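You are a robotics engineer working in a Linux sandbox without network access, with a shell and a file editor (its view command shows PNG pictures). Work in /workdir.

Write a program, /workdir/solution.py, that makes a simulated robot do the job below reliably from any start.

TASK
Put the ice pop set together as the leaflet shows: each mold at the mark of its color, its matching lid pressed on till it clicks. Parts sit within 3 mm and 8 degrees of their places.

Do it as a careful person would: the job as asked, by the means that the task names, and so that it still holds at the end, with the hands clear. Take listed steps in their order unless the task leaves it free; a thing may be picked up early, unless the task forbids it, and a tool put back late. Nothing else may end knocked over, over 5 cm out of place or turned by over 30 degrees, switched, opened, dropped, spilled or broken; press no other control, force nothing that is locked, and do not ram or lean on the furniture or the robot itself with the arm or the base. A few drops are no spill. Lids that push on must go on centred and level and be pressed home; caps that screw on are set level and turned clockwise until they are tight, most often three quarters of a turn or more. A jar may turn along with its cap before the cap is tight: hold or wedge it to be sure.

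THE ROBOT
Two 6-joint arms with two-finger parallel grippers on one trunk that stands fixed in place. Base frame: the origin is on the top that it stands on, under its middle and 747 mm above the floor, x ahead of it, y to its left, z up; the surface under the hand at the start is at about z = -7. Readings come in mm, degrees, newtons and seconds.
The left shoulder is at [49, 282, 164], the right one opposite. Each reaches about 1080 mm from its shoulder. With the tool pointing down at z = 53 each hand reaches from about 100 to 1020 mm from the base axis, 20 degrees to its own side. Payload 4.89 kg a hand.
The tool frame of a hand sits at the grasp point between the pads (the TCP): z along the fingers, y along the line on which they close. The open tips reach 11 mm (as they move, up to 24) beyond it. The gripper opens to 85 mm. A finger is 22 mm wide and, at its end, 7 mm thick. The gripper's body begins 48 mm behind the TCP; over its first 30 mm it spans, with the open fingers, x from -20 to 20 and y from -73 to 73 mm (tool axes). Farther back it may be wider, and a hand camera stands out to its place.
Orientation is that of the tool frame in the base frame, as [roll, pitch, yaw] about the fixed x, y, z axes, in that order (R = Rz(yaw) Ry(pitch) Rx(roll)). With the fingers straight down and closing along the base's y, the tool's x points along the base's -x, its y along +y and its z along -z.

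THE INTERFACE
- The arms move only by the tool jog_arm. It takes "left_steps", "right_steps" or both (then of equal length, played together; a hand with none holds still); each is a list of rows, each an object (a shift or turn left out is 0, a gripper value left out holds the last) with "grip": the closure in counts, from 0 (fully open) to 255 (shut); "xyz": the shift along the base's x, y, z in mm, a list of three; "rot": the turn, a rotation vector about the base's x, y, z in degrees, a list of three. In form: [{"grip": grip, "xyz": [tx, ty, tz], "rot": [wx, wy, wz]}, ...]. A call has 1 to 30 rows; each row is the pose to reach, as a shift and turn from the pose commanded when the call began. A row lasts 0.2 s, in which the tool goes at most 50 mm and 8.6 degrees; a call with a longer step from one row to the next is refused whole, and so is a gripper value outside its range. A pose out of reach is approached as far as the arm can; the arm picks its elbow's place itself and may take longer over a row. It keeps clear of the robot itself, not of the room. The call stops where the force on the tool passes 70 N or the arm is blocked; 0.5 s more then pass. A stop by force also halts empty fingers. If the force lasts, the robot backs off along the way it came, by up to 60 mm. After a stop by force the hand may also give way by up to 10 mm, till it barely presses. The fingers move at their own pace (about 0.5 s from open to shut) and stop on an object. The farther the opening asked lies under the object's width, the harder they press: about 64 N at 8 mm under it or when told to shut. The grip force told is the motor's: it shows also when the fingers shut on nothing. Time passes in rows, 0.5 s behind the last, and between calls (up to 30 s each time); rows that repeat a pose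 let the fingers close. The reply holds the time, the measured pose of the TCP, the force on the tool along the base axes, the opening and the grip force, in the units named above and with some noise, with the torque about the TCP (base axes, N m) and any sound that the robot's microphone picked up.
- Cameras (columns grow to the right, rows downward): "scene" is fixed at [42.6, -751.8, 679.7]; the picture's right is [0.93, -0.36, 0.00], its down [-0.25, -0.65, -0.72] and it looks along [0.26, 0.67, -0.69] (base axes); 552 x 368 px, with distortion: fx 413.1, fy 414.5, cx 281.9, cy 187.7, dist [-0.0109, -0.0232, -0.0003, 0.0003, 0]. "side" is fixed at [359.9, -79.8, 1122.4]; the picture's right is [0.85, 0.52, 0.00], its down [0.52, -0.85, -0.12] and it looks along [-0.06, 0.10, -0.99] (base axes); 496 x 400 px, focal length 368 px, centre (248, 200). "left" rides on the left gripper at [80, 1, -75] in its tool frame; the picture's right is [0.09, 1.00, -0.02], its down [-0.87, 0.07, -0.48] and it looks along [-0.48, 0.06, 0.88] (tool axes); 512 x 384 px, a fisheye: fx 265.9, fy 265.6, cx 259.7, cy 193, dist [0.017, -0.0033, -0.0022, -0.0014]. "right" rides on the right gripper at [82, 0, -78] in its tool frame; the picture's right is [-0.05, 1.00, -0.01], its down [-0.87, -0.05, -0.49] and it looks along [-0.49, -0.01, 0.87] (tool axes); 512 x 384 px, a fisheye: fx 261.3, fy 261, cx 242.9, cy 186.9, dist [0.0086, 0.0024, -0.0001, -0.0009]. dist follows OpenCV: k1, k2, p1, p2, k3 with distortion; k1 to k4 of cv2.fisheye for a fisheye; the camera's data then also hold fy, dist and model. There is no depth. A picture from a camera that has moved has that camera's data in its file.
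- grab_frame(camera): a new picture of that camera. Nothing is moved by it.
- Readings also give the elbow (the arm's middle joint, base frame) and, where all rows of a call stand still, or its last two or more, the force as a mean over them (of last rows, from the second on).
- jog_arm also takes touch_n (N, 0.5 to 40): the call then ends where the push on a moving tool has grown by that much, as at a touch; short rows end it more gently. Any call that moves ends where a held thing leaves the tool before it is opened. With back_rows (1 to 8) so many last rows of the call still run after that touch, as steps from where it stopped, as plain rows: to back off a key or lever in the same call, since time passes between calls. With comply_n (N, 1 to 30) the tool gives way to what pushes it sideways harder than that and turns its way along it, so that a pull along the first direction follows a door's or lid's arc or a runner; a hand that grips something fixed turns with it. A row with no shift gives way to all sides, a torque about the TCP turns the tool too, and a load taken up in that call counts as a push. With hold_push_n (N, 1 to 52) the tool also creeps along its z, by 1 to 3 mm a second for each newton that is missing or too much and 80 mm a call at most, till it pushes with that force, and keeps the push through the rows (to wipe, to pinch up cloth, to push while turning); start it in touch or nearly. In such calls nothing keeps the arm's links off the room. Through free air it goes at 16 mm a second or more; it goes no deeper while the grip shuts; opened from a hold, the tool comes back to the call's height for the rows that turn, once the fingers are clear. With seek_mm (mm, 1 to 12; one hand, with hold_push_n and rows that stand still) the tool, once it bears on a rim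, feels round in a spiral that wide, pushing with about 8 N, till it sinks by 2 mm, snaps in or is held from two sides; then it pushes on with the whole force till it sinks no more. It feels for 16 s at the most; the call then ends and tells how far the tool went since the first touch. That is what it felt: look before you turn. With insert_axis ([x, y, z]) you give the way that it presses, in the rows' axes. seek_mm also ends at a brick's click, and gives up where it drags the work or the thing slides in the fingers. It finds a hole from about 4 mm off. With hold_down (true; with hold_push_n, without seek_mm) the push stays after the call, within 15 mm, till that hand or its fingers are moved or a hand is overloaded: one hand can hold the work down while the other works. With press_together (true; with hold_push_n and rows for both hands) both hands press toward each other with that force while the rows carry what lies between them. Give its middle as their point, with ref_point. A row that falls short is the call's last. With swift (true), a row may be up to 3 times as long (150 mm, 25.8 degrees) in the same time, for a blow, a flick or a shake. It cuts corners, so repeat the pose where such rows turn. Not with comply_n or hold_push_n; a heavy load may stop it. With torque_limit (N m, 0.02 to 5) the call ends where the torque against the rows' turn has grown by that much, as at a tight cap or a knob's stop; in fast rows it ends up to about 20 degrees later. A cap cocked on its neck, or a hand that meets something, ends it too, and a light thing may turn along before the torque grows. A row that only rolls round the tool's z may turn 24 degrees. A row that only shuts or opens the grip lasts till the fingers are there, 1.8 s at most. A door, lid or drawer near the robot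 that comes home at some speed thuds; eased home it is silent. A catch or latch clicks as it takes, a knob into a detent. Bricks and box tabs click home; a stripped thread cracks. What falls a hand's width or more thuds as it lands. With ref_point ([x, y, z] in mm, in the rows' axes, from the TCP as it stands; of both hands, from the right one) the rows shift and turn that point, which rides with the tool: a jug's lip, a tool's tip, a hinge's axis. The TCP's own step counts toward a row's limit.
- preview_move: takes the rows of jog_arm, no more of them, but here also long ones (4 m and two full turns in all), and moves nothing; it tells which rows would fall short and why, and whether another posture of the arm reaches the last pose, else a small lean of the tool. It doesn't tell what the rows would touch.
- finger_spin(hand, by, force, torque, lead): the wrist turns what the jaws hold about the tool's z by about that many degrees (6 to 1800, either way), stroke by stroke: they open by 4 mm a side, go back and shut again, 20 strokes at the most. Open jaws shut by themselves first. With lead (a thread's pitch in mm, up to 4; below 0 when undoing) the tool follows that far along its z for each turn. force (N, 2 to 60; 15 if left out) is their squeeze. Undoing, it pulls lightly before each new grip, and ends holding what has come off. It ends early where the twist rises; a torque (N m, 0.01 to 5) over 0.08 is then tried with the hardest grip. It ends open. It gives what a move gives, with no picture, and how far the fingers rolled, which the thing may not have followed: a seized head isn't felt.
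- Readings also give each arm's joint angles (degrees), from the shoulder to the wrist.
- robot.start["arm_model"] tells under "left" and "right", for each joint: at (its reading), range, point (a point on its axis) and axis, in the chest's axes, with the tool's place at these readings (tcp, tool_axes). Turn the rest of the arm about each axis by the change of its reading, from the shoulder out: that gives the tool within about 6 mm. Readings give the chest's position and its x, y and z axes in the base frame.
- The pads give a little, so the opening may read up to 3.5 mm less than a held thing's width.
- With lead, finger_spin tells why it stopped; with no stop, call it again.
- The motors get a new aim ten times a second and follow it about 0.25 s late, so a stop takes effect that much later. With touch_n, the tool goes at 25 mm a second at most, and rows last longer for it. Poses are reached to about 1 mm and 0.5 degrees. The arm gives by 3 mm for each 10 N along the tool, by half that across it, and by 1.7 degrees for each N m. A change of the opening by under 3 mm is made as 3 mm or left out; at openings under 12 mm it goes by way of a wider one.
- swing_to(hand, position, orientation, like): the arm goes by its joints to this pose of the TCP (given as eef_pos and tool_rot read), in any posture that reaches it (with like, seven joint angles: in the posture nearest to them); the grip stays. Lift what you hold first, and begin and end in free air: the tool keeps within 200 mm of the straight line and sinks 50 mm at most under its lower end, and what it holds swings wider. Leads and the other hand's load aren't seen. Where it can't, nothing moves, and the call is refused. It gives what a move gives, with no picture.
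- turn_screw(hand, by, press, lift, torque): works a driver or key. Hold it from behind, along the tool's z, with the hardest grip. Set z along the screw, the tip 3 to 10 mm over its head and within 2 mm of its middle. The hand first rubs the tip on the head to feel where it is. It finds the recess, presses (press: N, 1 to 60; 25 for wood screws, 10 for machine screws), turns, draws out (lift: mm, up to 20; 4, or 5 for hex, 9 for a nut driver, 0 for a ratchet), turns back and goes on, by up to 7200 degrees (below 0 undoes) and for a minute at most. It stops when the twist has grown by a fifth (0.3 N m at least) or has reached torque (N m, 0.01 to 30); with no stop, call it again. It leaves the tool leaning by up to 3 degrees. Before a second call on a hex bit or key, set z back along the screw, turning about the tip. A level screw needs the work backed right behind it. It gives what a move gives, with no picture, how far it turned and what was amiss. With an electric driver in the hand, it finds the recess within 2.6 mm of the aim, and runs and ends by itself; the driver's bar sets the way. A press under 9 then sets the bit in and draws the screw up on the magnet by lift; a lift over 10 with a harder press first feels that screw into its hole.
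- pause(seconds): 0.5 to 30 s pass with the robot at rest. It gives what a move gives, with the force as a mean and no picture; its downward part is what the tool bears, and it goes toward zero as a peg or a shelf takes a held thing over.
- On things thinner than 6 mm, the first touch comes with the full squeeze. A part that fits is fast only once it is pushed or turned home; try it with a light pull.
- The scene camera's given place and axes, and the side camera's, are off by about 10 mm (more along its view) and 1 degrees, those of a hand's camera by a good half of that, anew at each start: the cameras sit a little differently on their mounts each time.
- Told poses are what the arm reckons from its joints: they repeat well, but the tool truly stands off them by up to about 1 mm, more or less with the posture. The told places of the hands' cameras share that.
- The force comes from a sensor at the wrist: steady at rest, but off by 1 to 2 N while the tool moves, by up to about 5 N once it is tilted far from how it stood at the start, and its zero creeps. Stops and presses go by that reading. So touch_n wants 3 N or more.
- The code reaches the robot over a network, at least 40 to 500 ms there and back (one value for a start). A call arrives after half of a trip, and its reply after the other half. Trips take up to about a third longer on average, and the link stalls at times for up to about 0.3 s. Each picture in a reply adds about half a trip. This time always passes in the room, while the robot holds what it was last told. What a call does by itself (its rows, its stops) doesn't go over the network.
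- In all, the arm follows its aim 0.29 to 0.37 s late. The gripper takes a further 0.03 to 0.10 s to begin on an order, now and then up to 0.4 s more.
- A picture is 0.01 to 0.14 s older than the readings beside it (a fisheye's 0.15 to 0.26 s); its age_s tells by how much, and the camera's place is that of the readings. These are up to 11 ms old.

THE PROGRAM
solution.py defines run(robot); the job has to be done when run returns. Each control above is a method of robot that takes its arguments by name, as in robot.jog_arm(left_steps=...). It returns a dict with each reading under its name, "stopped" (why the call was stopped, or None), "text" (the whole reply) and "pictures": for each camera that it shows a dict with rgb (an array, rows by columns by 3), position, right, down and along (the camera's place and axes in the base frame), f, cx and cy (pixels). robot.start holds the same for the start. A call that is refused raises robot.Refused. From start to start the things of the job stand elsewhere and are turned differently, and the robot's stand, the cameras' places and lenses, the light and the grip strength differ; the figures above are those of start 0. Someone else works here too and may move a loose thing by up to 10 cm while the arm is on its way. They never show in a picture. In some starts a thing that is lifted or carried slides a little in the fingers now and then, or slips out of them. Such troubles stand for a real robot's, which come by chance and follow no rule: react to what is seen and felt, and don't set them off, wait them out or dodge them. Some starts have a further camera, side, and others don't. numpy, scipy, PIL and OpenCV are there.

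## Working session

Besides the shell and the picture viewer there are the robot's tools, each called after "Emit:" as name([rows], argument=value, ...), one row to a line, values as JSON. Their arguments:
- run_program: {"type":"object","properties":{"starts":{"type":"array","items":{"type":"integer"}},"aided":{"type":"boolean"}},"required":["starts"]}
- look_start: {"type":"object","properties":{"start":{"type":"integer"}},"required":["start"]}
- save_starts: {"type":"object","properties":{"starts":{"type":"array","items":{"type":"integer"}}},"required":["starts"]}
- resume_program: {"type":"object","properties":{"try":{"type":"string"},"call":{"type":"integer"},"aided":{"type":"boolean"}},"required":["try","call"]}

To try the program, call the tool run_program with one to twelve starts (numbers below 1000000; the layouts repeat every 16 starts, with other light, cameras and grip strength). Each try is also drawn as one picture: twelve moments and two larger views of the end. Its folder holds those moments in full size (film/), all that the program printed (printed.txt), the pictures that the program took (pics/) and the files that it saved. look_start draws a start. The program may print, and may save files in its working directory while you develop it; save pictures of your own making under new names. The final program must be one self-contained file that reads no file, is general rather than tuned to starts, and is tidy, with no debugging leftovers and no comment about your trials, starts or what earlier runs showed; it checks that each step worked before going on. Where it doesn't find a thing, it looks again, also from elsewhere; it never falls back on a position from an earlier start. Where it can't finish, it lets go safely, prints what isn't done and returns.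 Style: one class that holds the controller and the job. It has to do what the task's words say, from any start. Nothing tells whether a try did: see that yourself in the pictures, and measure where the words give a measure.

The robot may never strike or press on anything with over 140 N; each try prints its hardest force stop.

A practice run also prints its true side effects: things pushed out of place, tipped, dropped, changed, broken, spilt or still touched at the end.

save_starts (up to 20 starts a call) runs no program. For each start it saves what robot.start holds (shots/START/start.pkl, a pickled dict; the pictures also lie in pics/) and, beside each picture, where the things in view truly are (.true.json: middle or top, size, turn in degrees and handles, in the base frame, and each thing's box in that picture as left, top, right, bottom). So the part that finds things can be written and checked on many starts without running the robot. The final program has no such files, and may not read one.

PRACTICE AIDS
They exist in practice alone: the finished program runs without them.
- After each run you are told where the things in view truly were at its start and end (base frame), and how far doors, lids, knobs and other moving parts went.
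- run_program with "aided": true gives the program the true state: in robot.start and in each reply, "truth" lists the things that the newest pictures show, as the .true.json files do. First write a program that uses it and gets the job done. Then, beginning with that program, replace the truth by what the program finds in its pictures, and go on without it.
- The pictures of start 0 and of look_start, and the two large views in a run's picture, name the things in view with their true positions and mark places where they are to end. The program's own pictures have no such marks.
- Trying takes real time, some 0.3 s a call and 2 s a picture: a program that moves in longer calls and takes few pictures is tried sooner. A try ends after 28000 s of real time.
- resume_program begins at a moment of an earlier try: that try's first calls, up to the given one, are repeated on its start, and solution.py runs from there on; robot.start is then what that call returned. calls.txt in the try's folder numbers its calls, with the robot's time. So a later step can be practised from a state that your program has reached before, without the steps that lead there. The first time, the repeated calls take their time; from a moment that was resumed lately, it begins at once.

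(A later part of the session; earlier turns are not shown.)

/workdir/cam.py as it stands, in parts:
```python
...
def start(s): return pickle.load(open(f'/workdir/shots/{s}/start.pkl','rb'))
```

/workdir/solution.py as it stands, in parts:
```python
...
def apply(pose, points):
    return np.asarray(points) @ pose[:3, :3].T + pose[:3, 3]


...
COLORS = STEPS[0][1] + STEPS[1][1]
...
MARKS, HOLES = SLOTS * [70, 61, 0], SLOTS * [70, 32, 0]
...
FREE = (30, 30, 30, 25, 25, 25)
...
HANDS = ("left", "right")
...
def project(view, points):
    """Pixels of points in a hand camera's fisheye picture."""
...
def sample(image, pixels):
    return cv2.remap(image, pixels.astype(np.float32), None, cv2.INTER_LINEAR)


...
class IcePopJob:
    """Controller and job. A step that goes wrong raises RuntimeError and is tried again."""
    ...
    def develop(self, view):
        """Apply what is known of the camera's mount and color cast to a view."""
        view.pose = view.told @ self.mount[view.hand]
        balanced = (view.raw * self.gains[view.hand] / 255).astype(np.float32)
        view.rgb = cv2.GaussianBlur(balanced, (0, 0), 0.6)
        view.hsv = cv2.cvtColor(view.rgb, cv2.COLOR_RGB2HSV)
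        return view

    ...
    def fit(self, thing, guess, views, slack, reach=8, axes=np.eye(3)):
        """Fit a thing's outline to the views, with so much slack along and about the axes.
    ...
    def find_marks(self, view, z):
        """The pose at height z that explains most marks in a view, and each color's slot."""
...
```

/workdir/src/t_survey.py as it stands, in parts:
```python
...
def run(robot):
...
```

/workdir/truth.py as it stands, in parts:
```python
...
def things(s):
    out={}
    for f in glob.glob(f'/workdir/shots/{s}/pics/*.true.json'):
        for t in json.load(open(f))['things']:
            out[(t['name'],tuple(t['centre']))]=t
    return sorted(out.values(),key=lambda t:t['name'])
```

```bash
cd /workdir && cat src/10_head.py
```

```text
"""Put the ice pop set together: the frame on the stand, then the molds, then the lids.

Things are found by fitting their outlines to pictures of the hand cameras, which are first
calibrated on the frame's marks. A lying part is picked up by one hand and passed to the other,
which takes it by its upper end and sets it in from above.

Poses are 4 x 4 matrices, lengths are in mm and angles in degrees.
"""
from functools import lru_cache
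from itertools import combinations, product
from types import SimpleNamespace

import cv2
import numpy as np
from scipy.optimize import least_squares
from scipy.spatial.distance import cdist
from scipy.spatial.transform import Rotation

X, Y, Z = np.eye(3)


# ---------------------------------------------------------------- geometry

def shift(offset):
    pose = np.eye(4)
    pose[:3, 3] = offset
    return pose


def turn(vector):
    pose = np.eye(4)
    pose[:3, :3] = cv2.Rodrigues(np.radians(np.asarray(vector, float)))[0]
    return pose


def pose_of(axes, position):
    pose = shift(position)
    pose[:3, :3] = axes
    return pose


def inverse(pose):
    return pose_of(pose[:3, :3].T, -pose[:3, 3] @ pose[:3, :3])


def apply(pose, points):
    return np.asarray(points) @ pose[:3, :3].T + pose[:3, 3]


def length(vectors):
    return np.linalg.norm(vectors, axis=-1)


def unit(vectors):
    return vectors / (length(vectors)[..., None] + 1e-12)


def difference(start, end):
    """The shift and the rotation vector, in base axes, from one pose to another."""
    rotation = Rotation.from_matrix(end[:3, :3] @ start[:3, :3].T)
    return end[:3, 3] - start[:3, 3], rotation.as_rotvec(degrees=True)


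def straight(start, end, step=40.0, swing=7.0):
    """Poses on the straight way from start (left out) to end."""
    offset, vector = difference(start, end)
    count = int(max(length(offset) / step, length(vector) / swing)) + 1
    return [pose_of((turn(vector * part) @ start)[:3, :3], start[:3, 3] + offset * part)
            for part in np.arange(1, count + 1) / count]


def ring(width, depth, radius, z, at=(0, 0)):
    """Corner points of a level rounded rectangle."""
    angles = np.radians(np.add.outer([0, 90, 180, 270], np.linspace(0, 90, 5))).ravel()
    x = np.repeat([1, -1, -1, 1], 5) * (width / 2 - radius) + radius * np.cos(angles)
    y = np.repeat([1, 1, -1, -1], 5) * (depth / 2 - radius) + radius * np.sin(angles)
    return np.c_[x + at[0], y + at[1], np.full(20, float(z))]


def prism(width, depth, radius, bottom, top, at=(0, 0)):
    return np.r_[ring(width, depth, radius, bottom, at), ring(width, depth, radius, top, at)]


def rod(start, end, radius):
    """Spheres (x, y, z, radius) that fill a rod."""
    start, end = np.asarray(start, float), np.asarray(end, float)
    count = int(length(end - start) / radius) + 2
    spheres = np.full((count, 4), float(radius))
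    spheres[:, :3] = start + np.outer(np.arange(count) / (count - 1), end - start)
    return spheres


def moved(pose, spheres):
    return np.c_[apply(pose, spheres[:, :3]), spheres[:, 3]]


def sphere_gap(some, others):
    return (cdist(some[:, :3], others[:, :3]) - some[:, 3:] - others[:, 3]).min()


def in_boxes(boxes, points):
    """The points in the axes of each box."""
    return (points - boxes.centre[:, None]) @ boxes.axes


def box_gap(spheres, boxes):
    outside = np.maximum(np.abs(in_boxes(boxes, spheres[:, :3])) - boxes.half[:, None], 0)
    return (length(outside) - spheres[:, 3]).min(initial=np.inf)


# ---------------------------------------------------------------- the set, at its nominal size

STEPS = [("mold", ("purple", "blue", "green")), ("mold", ("yellow", "orange", "red")),
         ("lid", ("purple", "blue", "green")), ("lid", ("yellow", "orange", "red"))]
COLORS = STEPS[0][1] + STEPS[1][1]

# Hue range, and the saturations between which a pixel comes to count as the color.
PAINT = {"red": (-32, 11, 0.22, 0.45), "orange": (12, 38, 0.42, 0.66),
         "yellow": (41, 72, 0.35, 0.60), "green": (85, 150, 0.20, 0.42),
         "teal": (155, 200, 0.20, 0.42), "blue": (204, 246, 0.22, 0.45),
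         "purple": (250, 312, 0.18, 0.40), "wood": (20, 50, 0.24, 0.38)}

SLOTS = np.array([[x, y, 0.0] for y in (-1, 1) for x in (-1, 0, 1)])
MARKS, HOLES = SLOTS * [70, 61, 0], SLOTS * [70, 32, 0]
POSTS = list(product((-109, 109), (-59, 59)))
FRAME_ON_TABLE, FRAME_ON_STAND = 19.7, 79.7  # heights of its top face, which holds its origin
BAR_WIDTH = 34.5                             # of the frame, between its rows of holes
FLANGE, RIM = 69.0, 86.0                     # heights on a mold
PLUG, PLATE = 49.0, 55.0                     # heights of their undersides on a lid
BLOCK_HEIGHT = 58.0
LEAFLET_SLOPE = 55.0
DRAWINGS = np.array([[x, y, 0.0] for y in (187, 56) for x in (-152, -51, 51, 152)][:7])

# Every shape is a list of convex pieces.
SHAPES = {
    "mold": [np.r_[ring(36, 18, 4, 0), prism(48, 28.4, 9, FLANGE, RIM)],
             prism(56, 36, 12.5, FLANGE, 71.3)],
    "collar": [prism(48, 28.4, 9, FLANGE, RIM), prism(56, 36, 12.5, FLANGE, 71.3)],
    "lid": [prism(12, 3.5, 1, 0, PLUG), prism(41, 22, 6.5, PLUG, PLATE),
            prism(54, 34, 11, PLATE, 57.5), prism(24, 11, 4.5, 57.5, 96.5)],
    "frame": [prism(242, 142, 15, -7, -0.3)] + [prism(6, 50, 2, 0, 20, (x, 0)) for x in (-117, 117)]
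             + [prism(18, 18, 9, -FRAME_ON_TABLE, -7, at) for at in POSTS],
    "stand": [prism(252, 152, 20, 0, 14.5)] + [prism(15.7, 15.7, 7.8, 3, 59.5, at) for at in POSTS]
             + [np.r_[prism(9.4, 9.4, 4.7, 59.5, 69.5, at), ring(6.4, 6.4, 3.2, 71.5, at)]
                for at in POSTS],
    "block": [prism(156, 180, 9, 0, BLOCK_HEIGHT)],
    "leaflet": [prism(440, 335, 1, -40, 8, (0, 162))],
}

# The ways in which a thing rests: its attitude and the height of its origin above the table.
RESTS = {
    "mold": [(turn(83.5 * X), 9.3), (turn(81.7 * Y), 18.0), (np.eye(4), 0.0), (turn(180 * X), RIM)],
    "lid": [(turn(106 * X), 32.2), (turn(111 * Y), 45.8), (turn(74.5 * X), 1.7),
            (np.eye(4), BLOCK_HEIGHT - PLUG)],
    "stand": [(np.eye(4), 0.0)],
    "block": [(np.eye(4), 0.0)],
}

# How far a fit may stray from its first guess: along and about x, y and z.
RESTING = (30, 30, 1.5, 1.5, 1.5, 30)
LEVEL = (30, 30, 3, 0.05, 0.05, 30)
FREE = (30, 30, 30, 25, 25, 25)
GRIPPED = (6, 1, 6, 5, 15, 5)

# ---------------------------------------------------------------- the robot

HANDS = ("left", "right")
SIDE = {"left": 1, "right": -1}
OTHER = {"left": "right", "right": "left"}
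UPPER_ARM, FOREARM, WRIST_OFFSET, WRIST_LINK, TOOL_LENGTH = 425.0, 392.0, 134.0, 100.0, 242.0
OPEN = 85.0
DOWN = turn(180 * Y)
TRUNK = np.r_[rod((0, 0, 10), (0, 0, 50), 62), rod((-80, 0, 105), (55, 0, 105), 38),
              rod((-5, 0, 100), (-170, 0, 900), 28)]
ROOM = np.array([[-420.0, -740.0], [830.0, 625.0]])  # x and y between which the arms stay


def tip_reach(opening):
    """How far the finger tips stand beyond the TCP."""
    return np.sqrt(57.15 ** 2 - (opening / 2 - 5.3) ** 2) - 32.4


@lru_cache(maxsize=None)
def gripper_spheres(opening):
    tip, half = tip_reach(opening), opening / 2
    rods = [rod((x, half + 3.5, tip - 3), (x, half + 3.5, tip - 8), 3.6) for x in (-8, -3, 3, 8)]
    for x in (-1, 1):
        rods += [rod((5 * x, half + 7, tip - 12), (5 * x, half + 7, tip - 38), 7),
                 rod((10 * x, half + 8, tip - 46), (10 * x, 13, -77), 10),
                 rod((5 * x, half + 24, tip - 51), (5 * x, 55 + half / 6, -63 - half * 0.57), 11)]
    finger = np.concatenate(rods)
    return np.r_[finger, finger * [1, -1, 1, 1], rod((0, -18, -76), (0, 18, -76), 29),
                 rod((0, 0, -115), (0, 0, -150), 41), rod((-36, 0, -94), (-36, 0, -106), 25),
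                 rod((45, 0, -118), (70, 0, -104), 10), [[82, 0, -97, 22]]]


# ---------------------------------------------------------------- pictures

def project(view, points):
    """Pixels of points in a hand camera's fisheye picture."""
    local = apply(inverse(view.pose), points)
    radius = np.hypot(local[..., 0], local[..., 1]) + 1e-9
    angle = np.arctan2(radius, local[..., 2])
    stretch = angle * np.polyval(view.lens, np.minimum(angle, 1.4) ** 2) / radius
    return local[..., :2] * stretch[..., None] * view.focal + view.centre


def at_height(view, pixel, z):
    """The point at that height which a pixel shows."""
    flat = (np.asarray(pixel) - view.centre) / view.focal
    angle = length(flat)
    for _ in range(4):
        angle = length(flat) / np.polyval(view.lens, angle ** 2)
    ray = view.pose[:3, :3] @ np.r_[unit(flat) * np.sin(angle), np.cos(angle)]
    return view.pose[:3, 3] + ray * (z - view.pose[2, 3]) / min(ray[2], -0.05)


def sample(image, pixels):
    return cv2.remap(image, pixels.astype(np.float32), None, cv2.INTER_LINEAR)


def likeness(hsv, color):
    """From 0 to 1, how much pixels look like the color."""
    low, high, pale, full = PAINT[color]
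    off = np.abs((hsv[..., 0] - (low + high) / 2 + 180) % 360 - 180) - (high - low) / 2
    return (np.clip(0.5 - off / 5, 0, 1) * np.clip((hsv[..., 1] - pale) / (full - pale), 0, 1)
            * np.clip((hsv[..., 1] * hsv[..., 2] - 0.03) / 0.05, 0, 1))


def outline(pieces, eye, spacing):
    """Points on the silhouette of convex pieces, with outward normals and their pieces' numbers."""
    ahead = np.concatenate(pieces).mean(0) - eye
    across = unit(np.cross(ahead, [0.3, 0.5, 0.8]))
    basis = np.array([across, np.cross(unit(ahead), across), ahead / (ahead @ ahead)]).T

    def flatten(points):
        local = (points - eye) @ basis
        return local[:, :2] / np.maximum(local[:, 2:], 0.05)

    hulls = [piece[cv2.convexHull(flatten(piece).astype(np.float32), returnPoints=False)[:, 0]]
             for piece in pieces]
    points, tangents, numbers = [], [], []
    for number, hull in enumerate(hulls):
        edges = np.roll(hull, -1, 0) - hull
        spans = length(flatten(hull + edges) - flatten(hull)) + 1e-9
        ends = np.cumsum(spans)
        stations = np.arange(spacing / 2, ends[-1], spacing)
        k = np.searchsorted(ends, stations)
        points.append(hull[k] + edges[k] * (1 - (ends[k] - stations) / spans[k])[:, None])
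        tangents.append(edges[k])
        numbers.append(np.full(len(k), number))
    points, tangents, numbers = map(np.concatenate, (points, tangents, numbers))
    flat, keep = flatten(points), np.ones(len(points), bool)
    for number, corners in enumerate(map(flatten, hulls)):
        outward = unit(np.roll(corners, -1, 0) - corners)[:, ::-1] * [1, -1]
        keep &= (numbers == number) | ((flat @ outward.T - (corners * outward).sum(1)).max(1) > 0.8)
    return points[keep], unit(np.cross(tangents, points - eye))[keep], numbers[keep]


class IcePopJob:
    """Controller and job. A step that goes wrong raises RuntimeError and is tried again."""

    def __init__(self, robot):
        self.robot = robot
        self.reading = robot.start
        self.rng = np.random.default_rng(0)
        model = robot.start["arm_model"]
        self.shoulder = {hand: np.add(robot.start["chest position"], model[hand]["point"][0])
                         for hand in HANDS}
        self.limits = {hand: np.delete(model[hand]["range"], 2, 0) + [3, -3] for hand in HANDS}
        self.mount = {hand: np.eye(4) for hand in HANDS}   # true camera pose in the told one
        self.gains = {hand: np.ones(3) for hand in HANDS}  # white balance
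        self.held = {hand: None for hand in HANDS}
        self.slots = {color: range(6) for color in COLORS}  # where each color's mark may be
        self.scale = 1.0
        self.table = 0.0
        self.frame, self.stand, self.block, self.leaflet = (
            self.new_thing(*names) for names in
            (("frame", "white"), ("stand", "teal"), ("block", "wood"), ("leaflet", "white")))
        self.parts = {names: self.new_thing(*names) for names in product(("mold", "lid"), COLORS)}
        self.things = [self.frame, self.stand, self.block, self.leaflet, *self.parts.values()]

    @staticmethod
    def new_thing(kind, color):
        """pose is None while it is unknown; in_tool is the pose in the hand that holds it."""
        return SimpleNamespace(kind=kind, color=color, name=f"{color} {kind}", pose=None,
                               in_tool=None, seated=False)

    def pieces(self, thing):
        kind = "collar" if thing.seated and thing.kind == "mold" else thing.kind
        return [piece * self.scale for piece in SHAPES[kind]]

    def middle(self, thing):
        """The middle of a thing, in its own axes."""
        corners = np.concatenate(self.pieces(thing))
        return (corners.min(0) + corners.max(0)) / 2

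    def boxes(self, *without):
        """Boxes round the pieces of the known things, but for those named and those in a hand."""
        left_out = [*without, *self.held.values()]
        rows = [(apply(thing.pose, (piece.min(0) + piece.max(0)) / 2), thing.pose[:3, :3],
                 np.ptp(piece, axis=0) / 2)
                for thing in self.things
                if thing.pose is not None and not any(thing is other for other in left_out)
                for piece in self.pieces(thing)]
        return SimpleNamespace(centre=np.reshape([row[0] for row in rows], (-1, 3)),
                               axes=np.reshape([row[1] for row in rows], (-1, 3, 3)),
                               half=np.reshape([row[2] for row in rows], (-1, 3)))
```

```bash
cd /workdir && cat src/20_arm.py
```

```text
    # ------------------------------------------------------------ the arms' model

    def tool(self, hand):
        rotation = Rotation.from_euler("xyz", self.reading[f"{hand}_tool_rot"], degrees=True)
        return pose_of(rotation.as_matrix(), self.reading[f"{hand}_eef_pos"])

    def joints(self, hand):
        return np.delete(self.reading[f"{hand}_joint angles"], 2)

    def opening(self, hand):
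        return self.reading[f"{hand}_width"]

    def chain(self, hand, joints):
        """The tool's pose at these joint angles, the elbow, the wrist and the arm's inward axis."""
        side = SIDE[hand]
        heading = turn(-side * joints[0] * Z)
        inward = -side * heading[:3, 1]
        elbow = self.shoulder[hand] + UPPER_ARM * (heading @ turn(joints[1] * Y))[:3, 2]
        wrist = elbow + FOREARM * (heading @ turn((joints[1] + joints[2]) * Y))[:3, 2]
        tool = (shift(wrist + WRIST_OFFSET * inward) @ heading
                @ turn((joints[1] + joints[2] - joints[3]) * Y) @ shift(WRIST_LINK * X)
                @ turn(side * (joints[4] - 90) * X) @ turn(side * joints[5] * Z)
                @ DOWN @ shift(TOOL_LENGTH * Z))
        return tool, elbow, wrist, inward

    def solve(self, hand, tool):
        """The joint angles for a pose of the tool, or None if it is out of reach."""
        side = SIDE[hand]
        centre = apply(tool, -TOOL_LENGTH * Z) - self.shoulder[hand]
        radius = length(centre[:2])
        if radius < WRIST_OFFSET + 30:
            return None
        heading = np.degrees(np.arctan2(centre[1], centre[0])
                             + side * np.arcsin(WRIST_OFFSET / radius))
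        local = turn(-heading * Z) @ tool @ DOWN
        pitch, roll = np.arctan2(local[0, 2], local[2, 2]), np.arcsin(np.clip(-local[1, 2], -1, 1))
        out = np.sqrt(radius ** 2 - WRIST_OFFSET ** 2) - WRIST_LINK * np.cos(pitch)
        up = centre[2] + WRIST_LINK * np.sin(pitch)
        cosine = (out ** 2 + up ** 2 - UPPER_ARM ** 2 - FOREARM ** 2) / (2 * UPPER_ARM * FOREARM)
        if abs(cosine) > 0.97 or abs(roll) > np.radians(72):
            return None
        bend = np.arccos(cosine)
        lean = np.arctan2(out, up) - np.arctan2(FOREARM * np.sin(bend), UPPER_ARM + FOREARM * cosine)
        joints = np.r_[-side * heading, np.degrees(
            [lean, bend, lean + bend - pitch, np.pi / 2 + side * roll,
             side * np.arctan2(local[1, 0], local[1, 1])])]
        low, high = self.limits[hand].T
        return joints if np.all((joints >= low) & (joints <= high)) else None

    def body(self, hand, joints=None, opening=None, load=None):
        """The arm as groups of spheres; what isn't given is as it is now."""
        joints = self.joints(hand) if joints is None else joints
        opening = self.opening(hand) if opening is None else opening
        tool, elbow, wrist, inward = self.chain(hand, joints)
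        shoulder, centre = self.shoulder[hand], apply(tool, -TOOL_LENGTH * Z)
        upper = np.r_[rod(shoulder - 150 * Z, shoulder, 66), rod(shoulder, shoulder + 150 * inward, 66),
                      rod(shoulder + 138 * inward, elbow + 138 * inward, 54)]
        fore = np.r_[rod(elbow + 20 * inward, elbow + 150 * inward, 62), rod(elbow, wrist, 46)]
        head = np.r_[rod(wrist, wrist + WRIST_OFFSET * inward, 43),
                     rod(1.3 * (wrist + WRIST_OFFSET * inward) - 0.3 * centre, centre, 43),
                     rod(apply(tool, -275 * Z), apply(tool, -180 * Z), 43)]
        gripper = moved(tool, gripper_spheres(round(opening)))
        if load is not None:
            gripper = np.r_[gripper, moved(tool, load)]
        return SimpleNamespace(upper=upper, fore=fore, head=head, gripper=gripper,
                               whole=np.r_[upper, fore, head, gripper])

    def load(self, hand):
        """Spheres on what the hand holds, in the tool's axes."""
        thing = self.held[hand]
        if thing is None:
            return None
        rods = [rod(a, b, 6) for piece in self.pieces(thing)
                for a, b in combinations(np.r_[piece[2:20:5], piece[-18::5]], 2)]
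        spheres = np.unique(np.round(np.concatenate(rods) / 6) * 6, axis=0)
        return moved(thing.in_tool, spheres)

    def clearance(self, arm, other, boxes):
        """The least room between an arm and the things, the table, the other arm and itself."""
        links = np.r_[arm.fore, arm.head] + [0, 0, 0, 8]
        outer = np.r_[links, arm.gripper]
        return min(box_gap(outer, boxes), sphere_gap(outer, TRUNK),
                   sphere_gap(np.r_[outer, arm.upper], other.whole),
                   sphere_gap(np.r_[arm.head, arm.gripper], arm.upper),
                   sphere_gap(arm.gripper, arm.fore),
                   5 * (outer[:, 2] - outer[:, 3] - self.table).min(),
                   (outer[:, :2] - outer[:, 3:] - ROOM[0]).min(),
                   (ROOM[1] - outer[:, :2] - outer[:, 3:]).min())

    def room_at(self, hand, tool, other, boxes, opening=None, load=None):
        joints = self.solve(hand, tool)
        if joints is None:
            return -np.inf
        return self.clearance(self.body(hand, joints, opening, load), other, boxes)

    def route(self, hand, goal):
        """Poses of the tool along a free way to the goal."""
        start, end = self.joints(hand), self.solve(hand, goal)
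        if end is None:
            raise RuntimeError(f"a pose is out of the {hand} hand's reach")
        other, boxes, load = self.body(OTHER[hand]), self.boxes(), self.load(hand)
        ends = [self.tool(hand), goal]

        def room(joints):
            return self.clearance(self.body(hand, joints, load=load), other, boxes)

        def way(corners):
            poses = []
            for a, b in zip(corners, corners[1:]):
                for joints in np.linspace(a, b, int(np.abs((b - a) / [2, 2, 2, 4, 4, 6]).max()) + 2)[1:]:
                    poses.append(self.chain(hand, joints)[0])
                    wanted = min(gap - 1.5 + 0.15 * length(poses[-1][:3, 3] - pose[:3, 3])
                                 for gap, pose in zip(end_gaps, ends))
                    if room(joints) < min(wanted, 25):
                        return None
            return poses

        end_gaps = [room(start), room(end)]
        lifts = sorted(product((0, 50, 110, 190), repeat=2), key=sum)
        for attempt in range(300):
            over = [shift(lift * Z) @ pose for lift, pose in zip(lifts[attempt % len(lifts)], ends)]
            corners = [self.solve(hand, pose) for pose in over]
            corners = [joints for joints in corners if joints is not None]
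            if attempt >= len(lifts):
                detour = (start + end) / 2 + self.rng.normal(0, [20, 15, 20, 25, 20, 50])
                if self.solve(hand, self.chain(hand, detour)[0]) is None or abs(detour[5]) > 170:
                    continue
                corners.insert(len(corners) // 2, detour)
            poses = way([start, *corners, end])
            if poses:
                return poses
        raise RuntimeError(f"the {hand} hand finds no free way")

    # ------------------------------------------------------------ moving

    def jog(self, hand, rows, **options):
        """One call of jog_arm. Returns why it was stopped, or None."""
        try:
            self.reading = self.robot.jog_arm(**{f"{hand}_steps": rows}, **options)
        except self.robot.Refused as refusal:
            raise RuntimeError(f"a move was refused: {refusal}") from refusal
        for holder, thing in self.held.items():
            if thing is not None:
                thing.pose = self.tool(holder) @ thing.in_tool
        return self.reading["stopped"]

    def follow(self, hand, poses, step=40.0, **options):
        """Lead the tool through the poses. Returns why it was stopped, or None."""
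        fine = [pose for a, b in zip([self.tool(hand), *poses], poses)
                for pose in straight(a, b, step / 5, 1.4)]
        stations = [self.tool(hand)]
        for pose in fine:
            offset, vector = difference(stations[-1], pose)
            if length(offset) > 0.8 * step or length(vector) > 6 or pose is fine[-1]:
                stations.append(pose)
        for first in range(0, len(stations) - 1, 30):
            steps = [difference(stations[first], pose) for pose in stations[first + 1:first + 31]]
            rows = [{"xyz": offset.tolist(), "rot": vector.tolist()} for offset, vector in steps]
            stopped = self.jog(hand, rows, **options)
            if stopped:
                return stopped
        return None

    def arrive(self, hand, poses, **options):
        stopped = self.follow(hand, poses, **options)
        offset, vector = difference(self.tool(hand), poses[-1])
        if stopped or length(offset) > 6 or length(vector) > 3:
            raise RuntimeError(f"the {hand} hand fell short: {stopped or 'no room for the arm'}")

    def travel(self, hand, goal):
        self.arrive(hand, self.route(hand, goal))

    def trim(self, hand, goal):
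        """Take out what a move has missed."""
        for _ in range(3):
            offset, vector = difference(self.tool(hand), goal)
            if length(offset) < 0.3 and length(vector) < 0.2:
                return
            self.arrive(hand, [goal], step=15)

    def set_opening(self, hand, opening):
        self.jog(hand, [{"grip": int(np.clip(round((85.3 - opening) * 2.99), 0, 255))}])

    def park(self, hand):
        """Take an arm out of the other's way."""
        goal = shift([430, 400 * SIDE[hand], 300]) @ DOWN
        if length(self.tool(hand)[:3, 3] - goal[:3, 3]) > 10:
            self.travel(hand, goal)
```

```bash
cd /workdir && cat src/30_see.py; cat src/dev.py src/t_survey.py
```

```text
    # ------------------------------------------------------------ seeing

    def picture(self, hand):
        shot = self.robot.grab_frame(camera=hand)["pictures"][hand]
        axes = Rotation.from_matrix(np.array([shot["right"], shot["down"], shot["along"]]).T)
        view = SimpleNamespace(
            hand=hand, raw=shot["rgb"], told=pose_of(axes.as_matrix(), shot["position"]),
            focal=np.array([shot["f"], shot["fy"]]), centre=np.array([shot["cx"], shot["cy"]]),
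            lens=np.r_[shot["dist"][::-1], 1.0],
            robot=np.r_[self.body("left").whole, self.body("right").whole, TRUNK])
        return self.develop(view)

    def develop(self, view):
        """Apply what is known of the camera's mount and color cast to a view."""
        view.pose = view.told @ self.mount[view.hand]
        balanced = (view.raw * self.gains[view.hand] / 255).astype(np.float32)
        view.rgb = cv2.GaussianBlur(balanced, (0, 0), 0.6)
        view.hsv = cv2.cvtColor(view.rgb, cv2.COLOR_RGB2HSV)
        return view

    def look(self, hand, target, distance, heading=0.0, dip=80.0):
        """A view of the target from the free viewpoint that is nearest to the one asked for."""
        other, boxes, load = self.body(OTHER[hand]), self.boxes(), self.load(hand)
        changes = sorted(product((0, 60, 130), (0, 25, -25, 55, -55, 90, -90), (0, -15, 15, -30)),
                         key=lambda change: np.abs(change) @ [0.6, 1, 1.5])
        for farther, aside, steeper in changes:
            tool = (shift(target) @ turn((heading + aside) * Z) @ turn((dip + steeper - 90) * Y)
                    @ shift((distance + farther) * Z) @ turn(29 * Y) @ DOWN @ shift([-81, 0, 77]))
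            if self.room_at(hand, tool, other, boxes, load=load) > 20:
                self.travel(hand, tool)
                return self.picture(hand)
        raise RuntimeError(f"the {hand} camera finds no free viewpoint")

    @staticmethod
    def visible(view, points, boxes):
        """Which points lie in the picture, behind neither a box nor the robot."""
        eye, pixels = view.pose[:3, 3], project(view, points)
        rays, spheres = unit(points - eye), view.robot[:, :3] - eye
        along = rays @ spheres.T
        behind_robot = (((spheres ** 2).sum(1) - along ** 2 < (view.robot[:, 3] + 1.5) ** 2)
                        & (along > 25) & (along < length(points - eye)[:, None] + 5))
        start = in_boxes(boxes, eye[None])
        course = in_boxes(boxes, points) - start + 1e-9
        cuts = (np.multiply.outer([-1, 1], boxes.half[:, None]) - start) / course
        enter, leave = cuts.min(0).max(-1), cuts.max(0).min(-1)
        return (np.all((pixels > 4) & (pixels < np.subtract(view.raw.shape[1::-1], 5)), axis=1)
                & (rays @ view.pose[:3, 2] > 0.53) & ~behind_robot.any(1)
                & ~((enter < leave) & (enter < 0.985) & (leave > 0)).any(0))

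    def blobs(self, view, color, z, least, most):
        """Patches of a color whose area, taken to lie at height z, is within the bounds."""
        mask = (likeness(view.hsv, color) > 0.5).astype(np.uint8)
        mask = cv2.morphologyEx(mask, cv2.MORPH_OPEN, np.ones((3, 3), np.uint8))
        mask = cv2.morphologyEx(mask, cv2.MORPH_CLOSE, np.ones((3, 3), np.uint8))
        count, labels, stats, centres = cv2.connectedComponentsWithStats(mask)
        found = []
        for label in range(1, count):
            point = at_height(view, centres[label], z)
            area = stats[label, 4] * (length(point - view.pose[:3, 3]) / view.focal[0]) ** 2
            if least < area < most and np.all((point[:2] > ROOM[0]) & (point[:2] < ROOM[1] + 80)):
                found.append(SimpleNamespace(color=color, pixel=centres[label], point=point,
                                             mask=labels == label, view=view))
        return found

    def painted(self, thing):
        """The pieces of a thing that show by their color, and these colors."""
        if thing is self.frame:
            return [prism(28, 12, 0.2, -0.1, 0, MARKS[self.slots[color][0]]) * self.scale
                    for color in COLORS], COLORS
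        pieces = self.pieces(thing)
        return pieces, [thing.color] * len(pieces)

    def edges(self, view, thing, pose, boxes, reach):
        """Seek the picture's edges within reach (pixels) of the thing's outline at this pose."""
        eye = view.pose[:3, 3]
        pieces, colors = self.painted(thing)
        spacing = 5.0 if thing.kind in ("stand", "block") else 2.0
        points, normals, numbers = outline(pieces, apply(inverse(pose), eye), spacing)
        points, normals = apply(pose, points), normals @ pose[:3, :3].T
        seen = self.visible(view, points, boxes)
        if seen.sum() < 12:
            return None
        points, normals, colors = points[seen], normals[seen], np.array(colors)[numbers[seen]]
        pixel_size = length(points - eye) / view.focal[0]
        steps = np.arange(-reach - 2.5, reach + 2.6, 0.5)
        across = normals[:, None] * np.outer(pixel_size, steps)[..., None]
        strips = sample(view.rgb, project(view, points[:, None] + across))
        hsv = cv2.cvtColor(strips, cv2.COLOR_RGB2HSV)
        inside = np.zeros(hsv.shape[:2])
        for color in set(colors):
            inside[colors == color] = likeness(hsv[colors == color], color)
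        fall = np.clip(inside[:, :-8] - inside[:, 8:], 0, 1)
        change = strips[:, 5:-3] - strips[:, 3:-5]
        contrast = length(change - 0.6 * change.mean(2, keepdims=True))
        strength = contrast * np.minimum(fall, 0.5) * (1 - 0.5 * (steps[4:-4] / (reach + 0.5)) ** 2)
        rows, best = np.arange(len(points)), strength[:, 1:-1].argmax(1) + 1
        before, peak, after = (contrast[rows, best + k] for k in (-1, 0, 1))
        fraction = np.clip((after - before) / np.maximum(4 * peak - 2 * (before + after), 1e-6), -1, 1)
        return SimpleNamespace(points=points, normals=normals, pixel_size=pixel_size,
                               miss=steps[best + 4] + fraction / 2, share=seen.mean(),
                               sure=np.clip((fall[rows, best] - 0.1) / 0.3, 0, 1))

    def fit(self, thing, guess, views, slack, reach=8, axes=np.eye(3)):
        """Fit a thing's outline to the views, with so much slack along and about the axes.

        The result has the pose, the share of the seen outline that lies on edges (score) and
        the greatest share of the outline that one view shows (seen).
        """
        boxes, pose, strayed = self.boxes(thing), guess, np.zeros(6)
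        prior = np.diag(1.0 / np.square(slack))
        for reach in [r for r in (24, 16, 12, 8, 8, 5, 5, 3, 3, 2, 2) if r <= reach]:
            found = [e for e in (self.edges(view, thing, pose, boxes, reach) for view in views) if e]
            pivot = apply(pose, self.middle(thing))
            matrix, pull = prior.copy(), -prior @ strayed
            for e in found:
                levers = np.radians(np.cross(e.points - pivot, e.normals))
                slopes = np.c_[e.normals @ axes, levers @ axes] / e.pixel_size[:, None]
                weights = e.sure / (1 + (3 * e.miss / reach) ** 2) / reach
                matrix += slopes.T * weights @ slopes
                pull += slopes.T * weights @ e.miss
            step = np.linalg.solve(matrix, pull)
            strayed += step
            pose = shift(pivot + axes @ step[:3]) @ turn(axes @ step[3:]) @ shift(-pivot) @ pose
        hits = [e.sure * (np.abs(e.miss) < np.maximum(1.1, 0.7 / e.pixel_size)) for e in found]
        return SimpleNamespace(pose=pose, score=np.concatenate(hits).mean() if hits else 0.0,
                               seen=max((e.share for e in found), default=0.0))

    def find_marks(self, view, z):
        """The pose at height z that explains most marks in a view, and each color's slot."""
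        blobs = [blob for color in COLORS for blob in self.blobs(view, color, z, 90, 600)]
        marks = MARKS * self.scale
        best = (0.0, None, {})
        for one, two in combinations(blobs, 2):
            seen = two.point - one.point
            for i, j in product(self.slots[one.color], self.slots[two.color]):
                span = marks[j] - marks[i]
                if i == j or one.color == two.color or abs(length(seen) / length(span) - 1) > 0.18:
                    continue
                spread = marks * length(seen) / length(span)
                angle = np.degrees(np.arctan2(np.cross(span, seen)[2], span @ seen))
                pose = shift(one.point) @ turn(angle * Z) @ shift(-spread[i])
                gaps = cdist([blob.point for blob in blobs], apply(pose, spread))
                near = {blobs[b].color: (k, gaps[b, k]) for k, b in enumerate(gaps.argmin(0))
                        if gaps[b, k] < 10 and k in self.slots[blobs[b].color]}
                merit = sum(1 - gap / 30 for _, gap in near.values())
                if len(near) >= 4 and merit > best[0]:
                    best = (merit, pose, {color: [k] for color, (k, _) in near.items()})
        return best[1:]

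    # ------------------------------------------------------------ getting to know the scene

    def read_marks(self, hand):
        """Find the frame on the table and read which color belongs to which hole."""
        for x, y, heading in ((440, 0, 0), (440, 120, -30), (440, -120, 30), (330, 0, 0),
                              (520, 0, 40), (350, 200, 0), (350, -200, 0)):
            view = self.look(hand, [x, y, self.table], 470, heading, 78)
            pose, slots = self.find_marks(view, self.table + FRAME_ON_TABLE)
            if len(slots) == 6:
                self.slots, self.frame.pose = slots, pose
                return view
        raise RuntimeError("the frame's marks aren't found")

    def sight_marks(self, hand):
        """Views of the frame from all round, each with the pixels of the marks' middles."""
        sightings = []
        for distance, heading, dip in ((400, 0, 85), (290, 0, 55), (270, -55, 60), (260, -110, 78),
                                       (255, -50, 95), (255, 50, 95), (260, 110, 78), (270, 55, 60)):
            view = self.look(hand, self.frame.pose[:3, 3], distance, heading, dip)
            pose, _ = self.find_marks(view, self.frame.pose[2, 3])
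            if pose is not None:
                result = self.fit(self.frame, pose, [view], FREE, 12)
                if result.score > 0.7 and result.seen > 0.7:
                    self.frame.pose = pose
                    sightings.append((view, result.pose))
        return sightings

    def solve_mounts(self, sightings):
        """Fit the cameras' mounts, the set's scale and the frame's pose as each hand saw it.

        Returns these and the worst view's miss in pixels.
        """
        def unpack(values):
            return [(shift(v[:3]) @ turn(v[3:6]), shift(v[6:9]) @ turn(v[9] * Z))
                    for v in values[1:].reshape(-1, 10)]

        def misses(values):
            rows = []
            for (mount, frame), seen in zip(unpack(values), sightings.values()):
                for view, pose in seen:
                    mounted = SimpleNamespace(**{**vars(view), "pose": view.told @ mount})
                    rows.append(project(mounted, apply(frame, MARKS * values[0]))
                                - project(view, apply(pose, MARKS * self.scale)))
            return np.ravel(rows)

        guess = [self.scale]
        for seen in sightings.values():
            pose = seen[-1][1]
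            guess += [0] * 6 + [*pose[:3, 3], np.degrees(np.arctan2(pose[1, 0], pose[0, 0]))]
        result = least_squares(misses, guess, x_scale="jac")
        worst = length(result.fun.reshape(-1, 6, 2)).mean(1).max()
        return unpack(result.x), result.x[0], worst

    def calibrate(self):
        """Learn the cameras' mounts and color casts, the set's scale and the table's height."""
        sightings = {}
        for hand in HANDS:
            self.park(OTHER[hand])
            for _ in range(4):
                self.read_marks(hand)
                seen = self.sight_marks(hand)
                if len(seen) >= 6 and self.solve_mounts({hand: seen})[2] < 1.2:
                    break
            else:
                raise RuntimeError(f"the {hand} camera's views of the frame don't agree")
            sightings[hand] = seen
            bar = np.linspace(-80 * X, 80 * X, 9)[None]
            white = np.concatenate([sample(view.raw, project(view, apply(pose, bar)))[0]
                                    for view, pose in seen]) + 1.0
            self.gains[hand] = np.median(white.mean(1, keepdims=True) / white, axis=0)
        solved, self.scale, _ = self.solve_mounts(sightings)
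        for hand, (self.mount[hand], self.frame.pose) in zip(HANDS, solved):
            pass
        self.table = np.mean([frame[2, 3] for _, frame in solved]) - FRAME_ON_TABLE * self.scale



import pickle, time, traceback
np.set_printoptions(suppress=True, precision=2, linewidth=200)
def zxz(p): return np.r_[p[:3,3], np.degrees(np.arctan2(p[1,0],p[0,0])), np.degrees(np.arccos(np.clip(p[2,2],-1,1)))].round(1).tolist()
class Spy:
    def __init__(s, robot): s.r=robot; s.start=robot.start; s.Refused=robot.Refused; s.log=[('start',{},robot.start)]; s.truth=robot.start.get('truth')
    def __getattr__(s, name):
        def call(**kw):
            try: r=getattr(s.r,name)(**kw)
            except s.Refused as e: s.log.append((name,kw,str(e))); raise
            s.log.append((name,kw,r)); s.truth=r.get('truth') or s.truth
            return r
        return call
    def save(s): pickle.dump(s.log,open('log.pkl','wb'))
class Dev(IcePopJob):
    views=[]
    def picture(s,h):
        v=super().picture(h); s.views.append(v); return v
    def solve_mounts(s,x):
        r=super().solve_mounts(x); print([len(v) for v in x.values()],'scale %.4f worst %.2f'%r[1:],[zxz(f)[:4] for m,f in r[0]]); return r
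def run(robot):
    j=Dev(robot)
    try:
        j.calibrate(); n=len(j.views); print('table %.1f'%j.table,'cpu',time.process_time())
        for h in ('right','left'):
            j.park(OTHER[h]); m=SIDE[h]
            j.look(h,[300,-40*m,0],470,0,90); j.look(h,[330,330*m,0],420,0,92); j.look(h,[480,300*m,0],420,-20*m,75)
    except Exception: traceback.print_exc()
    pickle.dump(dict(views=[{k:x for k,x in vars(v).items() if k not in('rgb','hsv')} for v in j.views],state={k:x for k,x in vars(j).items() if k not in('robot','reading')}),open('survey.pkl','wb'))
```

```bash
cd /workdir && ls runs | tail -20; ls runs/006_start7 runs/006_start7/pics | head -50; cat mont.py; cat truth.py
```

```text
002_start0
004_start6
005_start22
006_start0
006_start1
006_start12
006_start13
006_start14
006_start18
006_start3
006_start4
006_start5
006_start7
006_start8
006_start9
runs/006_start7:
calls.txt
film
film.png
pics
printed.txt
solution.py
survey.pkl

runs/006_start7/pics:
000_left.json
000_left.png
000_right.json
000_right.png
000_scene.json
000_scene.png
000_side.json
000_side.png
003_left.json
003_left.png
006_left.json
006_left.png
008_left.json
008_left.png
011_left.json
011_left.png
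014_left.json
014_left.png
016_left.json
016_left.png
019_left.json
019_left.png
021_left.json
021_left.png
024_left.json
024_left.png
028_right.json
028_right.png
031_right.json
031_right.png
033_right.json
033_right.png
036_right.json
036_right.png
038_right.json
038_right.png
041_right.json
041_right.png
043_right.json
043_right.png
import cv2,sys,numpy as np
def mont(ims,cols,s=1):
    h=max(i.shape[0] for i in ims);w=max(i.shape[1] for i in ims)
    rows=-(-len(ims)//cols)
    o=np.zeros((rows*h,cols*w,3),np.uint8)
    for k,i in enumerate(ims):
        o[k//cols*h:k//cols*h+i.shape[0],k%cols*w:k%cols*w+i.shape[1]]=i
    if s!=1:o=cv2.resize(o,None,fx=s,fy=s,interpolation=cv2.INTER_CUBIC if s>1 else cv2.INTER_AREA)
    return o
if __name__=='__main__':
    out,cols,s=sys.argv[1],int(sys.argv[2]),float(sys.argv[3])
    cv2.imwrite(out,mont([cv2.imread(f) for f in sys.argv[4:]],cols,s))
import json,glob,pickle
def things(s):
    out={}
    for f in glob.glob(f'/workdir/shots/{s}/pics/*.true.json'):
        for t in json.load(open(f))['things']:
            out[(t['name'],tuple(t['centre']))]=t
    return sorted(out.values(),key=lambda t:t['name'])
```

```bash
cd /workdir && ls runs/006_start14/pics | grep right.png; python3 mont.py v/a.png 2 1 runs/006_start7/pics/028_right.png runs/006_start7/pics/003_left.png $(ls runs/006_start14/pics/*right.png | sed -n 2p) runs/006_start14/pics/003_left.png
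```

```text
000_right.png
027_right.png
030_right.png
032_right.png
035_right.png
037_right.png
040_right.png
042_right.png
```

View /workdir/v/a.png

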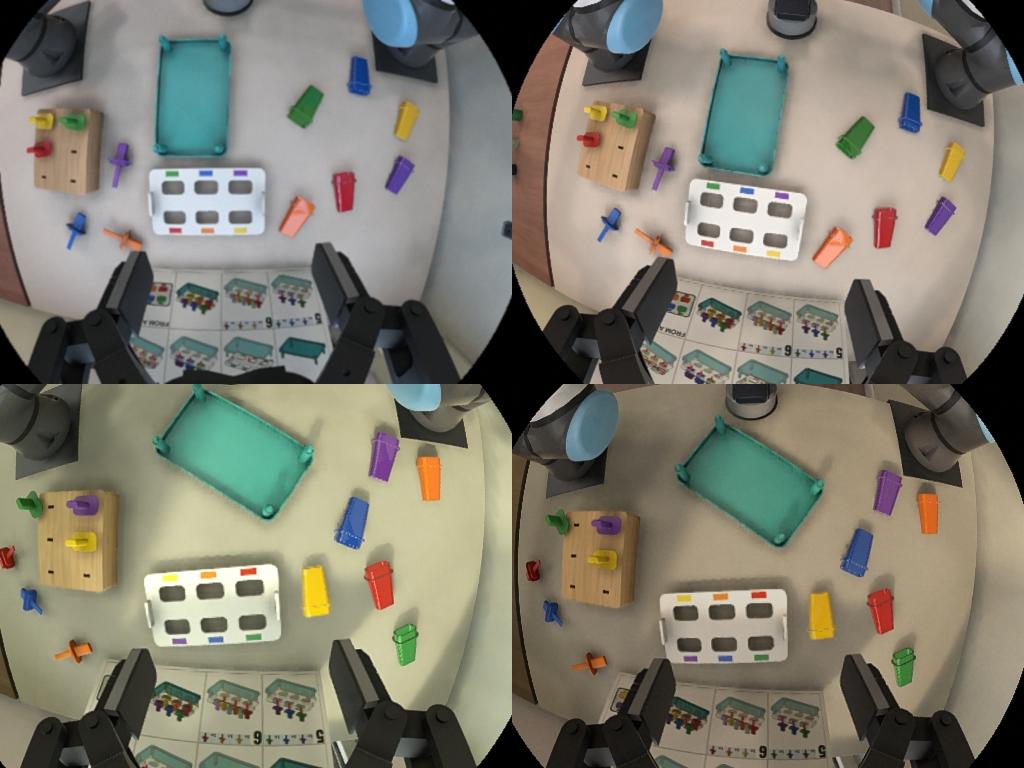

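```bash
cd /workdir && cat > build.sh <<'E'
#!/bin/bash
# build.sh [test file]: concatenates the sources
cd /workdir
if [ -n "$1" ]; then cat src/[1-8][0-9]_*.py src/dev.py src/$1 > solution.py; else cat src/[1-9][0-9]_*.py > solution.py; fi
cat src/[1-8][0-9]_*.py src/dev.py > lib.py
python3 -m py_compile solution.py
E
chmod +x build.sh; ./build.sh t_survey.py
cat > off.py <<'E'
from lib import *
import glob,json,truth
def fake(s):
    st=pickle.load(open(f'/workdir/shots/{s}/start.pkl','rb'))
    return IcePopJob(SimpleNamespace(start=st,Refused=Exception))
def load(run):
    s=int(run.split('start')[1]); j=fake(s)
    d=pickle.load(open(f'/workdir/runs/{run}/survey.pkl','rb'))
    vars(j).update(d['state'])
    return j,[j.develop(SimpleNamespace(**v)) for v in d['views']],s
RUNS=['006_start%d'%k for k in (0,1,18,3,4,5,7,8,9,12,13,14)]
E
cat > /tmp/a.py <<'E'
from off import *
for r in RUNS:
    j,vs,s=load(r)
    for h in HANDS:
        v=[v for v in vs if v.hand==h][0]
        raw=cv2.blur(v.raw,(5,5)).reshape(-1,3).astype(float)
        m=raw.min(1); w=raw[m>=np.percentile(m,99)].mean(0)
        g=w.mean()/w
        old=j.gains[h].copy(); j.gains[h]=g; j.develop(v)
        sl=j.slots
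        pose,slots=j.find_marks(v,j.table+20)
        txt=''
        if pose is not None:
            f=j.fit(j.frame,pose,[v],FREE,12)
            hsv=sample(v.hsv,project(v,apply(f.pose,MARKS[[sl[c][0] for c in COLORS]]*j.scale))[None])[0]
            txt=' '.join('%3.0f/%.2f/%.2f'%tuple(x) for x in hsv)
        print(s,h[0],w.round(),g,old,len(slots),txt)
E
PYTHONPATH=. python3 /tmp/a.py
```

```text
Traceback (most recent call last):
  File "/tmp/a.py", line 1, in <module>
    from off import *
  File "/workdir/off.py", line 1, in <module>
    from lib import *
  File "/workdir/lib.py", line 13, in <module>
    import cv2
ModuleNotFoundError: No module named 'cv2'
```

```bash
cd /workdir && echo $PYTHONPATH; cp /tmp/a.py a.py; python3 a.py
```

```text
0 l [209. 212. 203.] [1.   0.98 1.03] [0.96 0.98 1.07] 6 279/0.49/0.37 222/0.60/0.50 119/0.45/0.45  46/0.73/0.74  24/0.76/0.79   2/0.73/0.67
0 r [168. 186. 170.] [1.04 0.94 1.03] [1.05 0.93 1.02] 6 263/0.47/0.38 221/0.58/0.46 122/0.41/0.39  47/0.67/0.66  23/0.69/0.67 356/0.67/0.53
1 l [203. 210. 197.] [1.   0.97 1.03] [0.98 0.97 1.05] 6 274/0.45/0.48 222/0.61/0.54 124/0.44/0.47  49/0.75/0.83  26/0.79/0.77   4/0.76/0.63
1 r [228. 227. 220.] [0.99 0.99 1.02] [0.95 1.   1.05] 6 275/0.49/0.56 219/0.61/0.61 117/0.46/0.51  44/0.76/0.91  22/0.76/0.87 357/0.74/0.66
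18 l [166. 181. 173.] [1.05 0.96 1.  ] [0.93 0.97 1.13] 6 296/0.53/0.28 219/0.66/0.34 110/0.61/0.31  44/0.92/0.63  24/0.89/0.69   3/0.82/0.62
18 r [169. 187. 182.] [1.06 0.96 0.98] [0.96 0.98 1.07] 6 288/0.55/0.31 219/0.64/0.33 110/0.57/0.32  42/0.89/0.73  21/0.84/0.67 359/0.79/0.61
3 l [196. 201. 195.] [1.01 0.98 1.01] [1.   0.98 1.01] 6 269/0.49/0.55 224/0.61/0.64 133/0.43/0.45  52/0.81/0.79  29/0.82/0.76   8/0.80/0.63
3 r [250. 249. 224.] [0.96 0.97 1.07] [1.01 1.01 0.97] 5 260/0.55/0.70 225/0.65/0.76 144/0.41/0.49  48/0.71/0.84  23/0.73/0.80 357/0.71/0.68
4 l [253. 254. 254.] [1. 1. 1.] [1.03 0.97 1.  ] 6 267/0.55/0.69 218/0.71/0.79 122/0.58/0.62  57/0.82/0.99  31/0.82/0.98   2/0.77/0.86
4 r [254. 254. 254.] [1. 1. 1.] [1.   0.99 1.02] 6 270/0.56/0.65 218/0.70/0.78 119/0.57/0.64  56/0.85/0.98  31/0.83/0.98   2/0.78/0.91
5 l [192. 185. 184.] [0.97 1.01 1.02] [0.97 1.01 1.02] 6 271/0.58/0.48 221/0.72/0.51 125/0.53/0.43  50/0.75/0.76  27/0.78/0.72   3/0.77/0.58
5 r [194. 193. 186.] [0.98 0.99 1.03] [0.98 0.99 1.03] 6 271/0.57/0.51 222/0.71/0.50 125/0.52/0.43  50/0.74/0.73  27/0.78/0.74   4/0.77/0.60
7 l [241. 236. 231.] [0.98 1.   1.02] [0.98 1.   1.02] 6 272/0.50/0.66 221/0.64/0.77 126/0.49/0.58  49/0.60/0.92  24/0.62/0.90   2/0.60/0.73
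7 r [212. 223. 236.] [1.05 1.   0.95] [1. 1. 1.] 5 266/0.51/0.64 220/0.65/0.74 123/0.47/0.59  47/0.59/0.88  21/0.60/0.87 356/0.60/0.72
8 l [194. 215. 204.] [1.05 0.95 1.  ] [1.01 0.96 1.03] 6 278/0.49/0.35 218/0.60/0.38 110/0.54/0.36  45/0.80/0.84  23/0.80/0.84 357/0.77/0.67
8 r [204. 227. 220.] [1.06 0.96 0.99] [1.05 0.96 1.  ] 6 274/0.51/0.43 220/0.64/0.48 119/0.49/0.41  49/0.81/0.90  27/0.81/0.87   2/0.76/0.69
9 l [238. 244. 236.] [1.01 0.98 1.01] [1.01 0.98 1.02] 6 270/0.56/0.69 220/0.68/0.82 123/0.52/0.64  48/0.69/0.93  23/0.69/0.94 358/0.64/0.80
9 r [213. 242. 232.] [1.07 0.95 0.99] [1.07 0.95 0.99] 6 269/0.53/0.66 221/0.66/0.78 124/0.52/0.59  49/0.68/0.91  25/0.68/0.87   1/0.63/0.73
12 l [180. 177. 173.] [0.98 1.   1.02] [0.97 0.99 1.04] 5 272/0.54/0.43 224/0.69/0.47 162/0.18/0.25  51/0.81/0.67  28/0.83/0.63   7/0.80/0.51
12 r [193. 209. 198.] [1.04 0.96 1.01] [0.92 0.97 1.14] 5 292/0.49/0.40 221/0.60/0.43  25/0.12/0.26  44/0.84/0.83  24/0.85/0.78   6/0.82/0.60
13 l [171. 164. 165.] [0.98 1.01 1.01] [1.   1.01 0.99] 6 267/0.55/0.39 220/0.70/0.43 121/0.52/0.27  50/0.75/0.59  26/0.75/0.63 359/0.71/0.49
13 r [197. 195. 188.] [0.98 0.99 1.03] [0.98 0.99 1.03] 6 272/0.55/0.50 221/0.69/0.57 124/0.51/0.40  51/0.73/0.78  28/0.78/0.73   5/0.76/0.54
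14 l [201. 192. 174.] [0.94 0.99 1.09] [0.93 0.99 1.09] 6 272/0.45/0.48 225/0.57/0.57 130/0.45/0.43  53/0.74/0.79  31/0.77/0.78   8/0.81/0.71
14 r [245. 247. 227.] [0.98 0.97 1.06] [1. 1. 1.] 6 273/0.42/0.63 223/0.55/0.72 129/0.45/0.58  59/0.67/0.98  34/0.77/0.97  11/0.82/0.87
```

```bash
cd /workdir && python3 - <<'E'
import truth
for t in truth.things(7): print({k:v for k,v in t.items() if k!='box'})
E
```

```text
{'name': 'drying block', 'centre': [313.0, -351.0, 17.0], 'size': [146.0, 169.0, 54.0], 'yaw': -100.0, 'tilt': 0, 'foot_top_z': [-10.0, 45.0]}
{'name': 'ice pop mold', 'centre': [430.0, 232.0, 4.0], 'size': [53.0, 34.0, 81.0], 'yaw': -82.0, 'tilt': 84, 'foot_top_z': [-17.0, 26.0]}
{'name': 'ice pop mold', 'centre': [479.0, 125.0, 4.0], 'size': [53.0, 34.0, 81.0], 'yaw': -120.0, 'tilt': 84, 'foot_top_z': [-17.0, 26.0]}
{'name': 'ice pop mold', 'centre': [272.0, 392.0, 4.0], 'size': [53.0, 34.0, 81.0], 'yaw': -110.0, 'tilt': 84, 'foot_top_z': [-17.0, 26.0]}
{'name': 'ice pop mold', 'centre': [254.0, 150.0, 4.0], 'size': [53.0, 34.0, 81.0], 'yaw': 55.0, 'tilt': 84, 'foot_top_z': [-17.0, 26.0]}
{'name': 'ice pop mold', 'centre': [180.0, 271.0, 4.0], 'size': [53.0, 34.0, 81.0], 'yaw': 82.0, 'tilt': 84, 'foot_top_z': [-17.0, 26.0]}
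{'name': 'ice pop mold', 'centre': [397.0, 375.0, 4.0], 'size': [53.0, 34.0, 81.0], 'yaw': -118.0, 'tilt': 84, 'foot_top_z': [-17.0, 26.0]}
{'name': 'ice pop set leaflet', 'centre': [687.0, -35.0, 120.0], 'size': [411.0, 188.0, 259.0], 'yaw': -92.0, 'tilt': 0, 'foot_top_z': [-10.0, 250.0]}
{'name': 'ice pop stand', 'centre': [231.0, -71.0, 24.0], 'size': [237.0, 143.0, 67.0], 'yaw': -3.0, 'tilt': 0, 'foot_top_z': [-10.0, 57.0]}
{'name': 'mold frame', 'centre': [438.0, -52.0, 9.0], 'size': [227.0, 133.0, 38.0], 'yaw': 88.0, 'tilt': 0, 'foot_top_z': [-10.0, 28.0]}
{'name': 'stick lid', 'centre': [306.0, -392.0, 44.0], 'size': [51.0, 32.0, 91.0], 'yaw': -90.0, 'tilt': 0, 'foot_top_z': [-1.0, 90.0]}
{'name': 'stick lid', 'centre': [512.0, -243.0, 8.0], 'size': [51.0, 32.0, 91.0], 'yaw': 147.0, 'tilt': 106, 'foot_top_z': [-20.0, 36.0]}
{'name': 'stick lid', 'centre': [248.0, -382.0, 44.0], 'size': [51.0, 32.0, 91.0], 'yaw': 80.0, 'tilt': 0, 'foot_top_z': [-1.0, 90.0]}
{'name': 'stick lid', 'centre': [262.0, -301.0, 44.0], 'size': [51.0, 32.0, 91.0], 'yaw': 74.0, 'tilt': 0, 'foot_top_z': [-1.0, 90.0]}
{'name': 'stick lid', 'centre': [495.0, -367.0, 8.0], 'size': [51.0, 32.0, 91.0], 'yaw': -120.0, 'tilt': 106, 'foot_top_z': [-20.0, 36.0]}
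{'name': 'stick lid', 'centre': [355.0, -227.0, 8.0], 'size': [51.0, 32.0, 91.0], 'yaw': -102.0, 'tilt': 106, 'foot_top_z': [-20.0, 36.0]}
```

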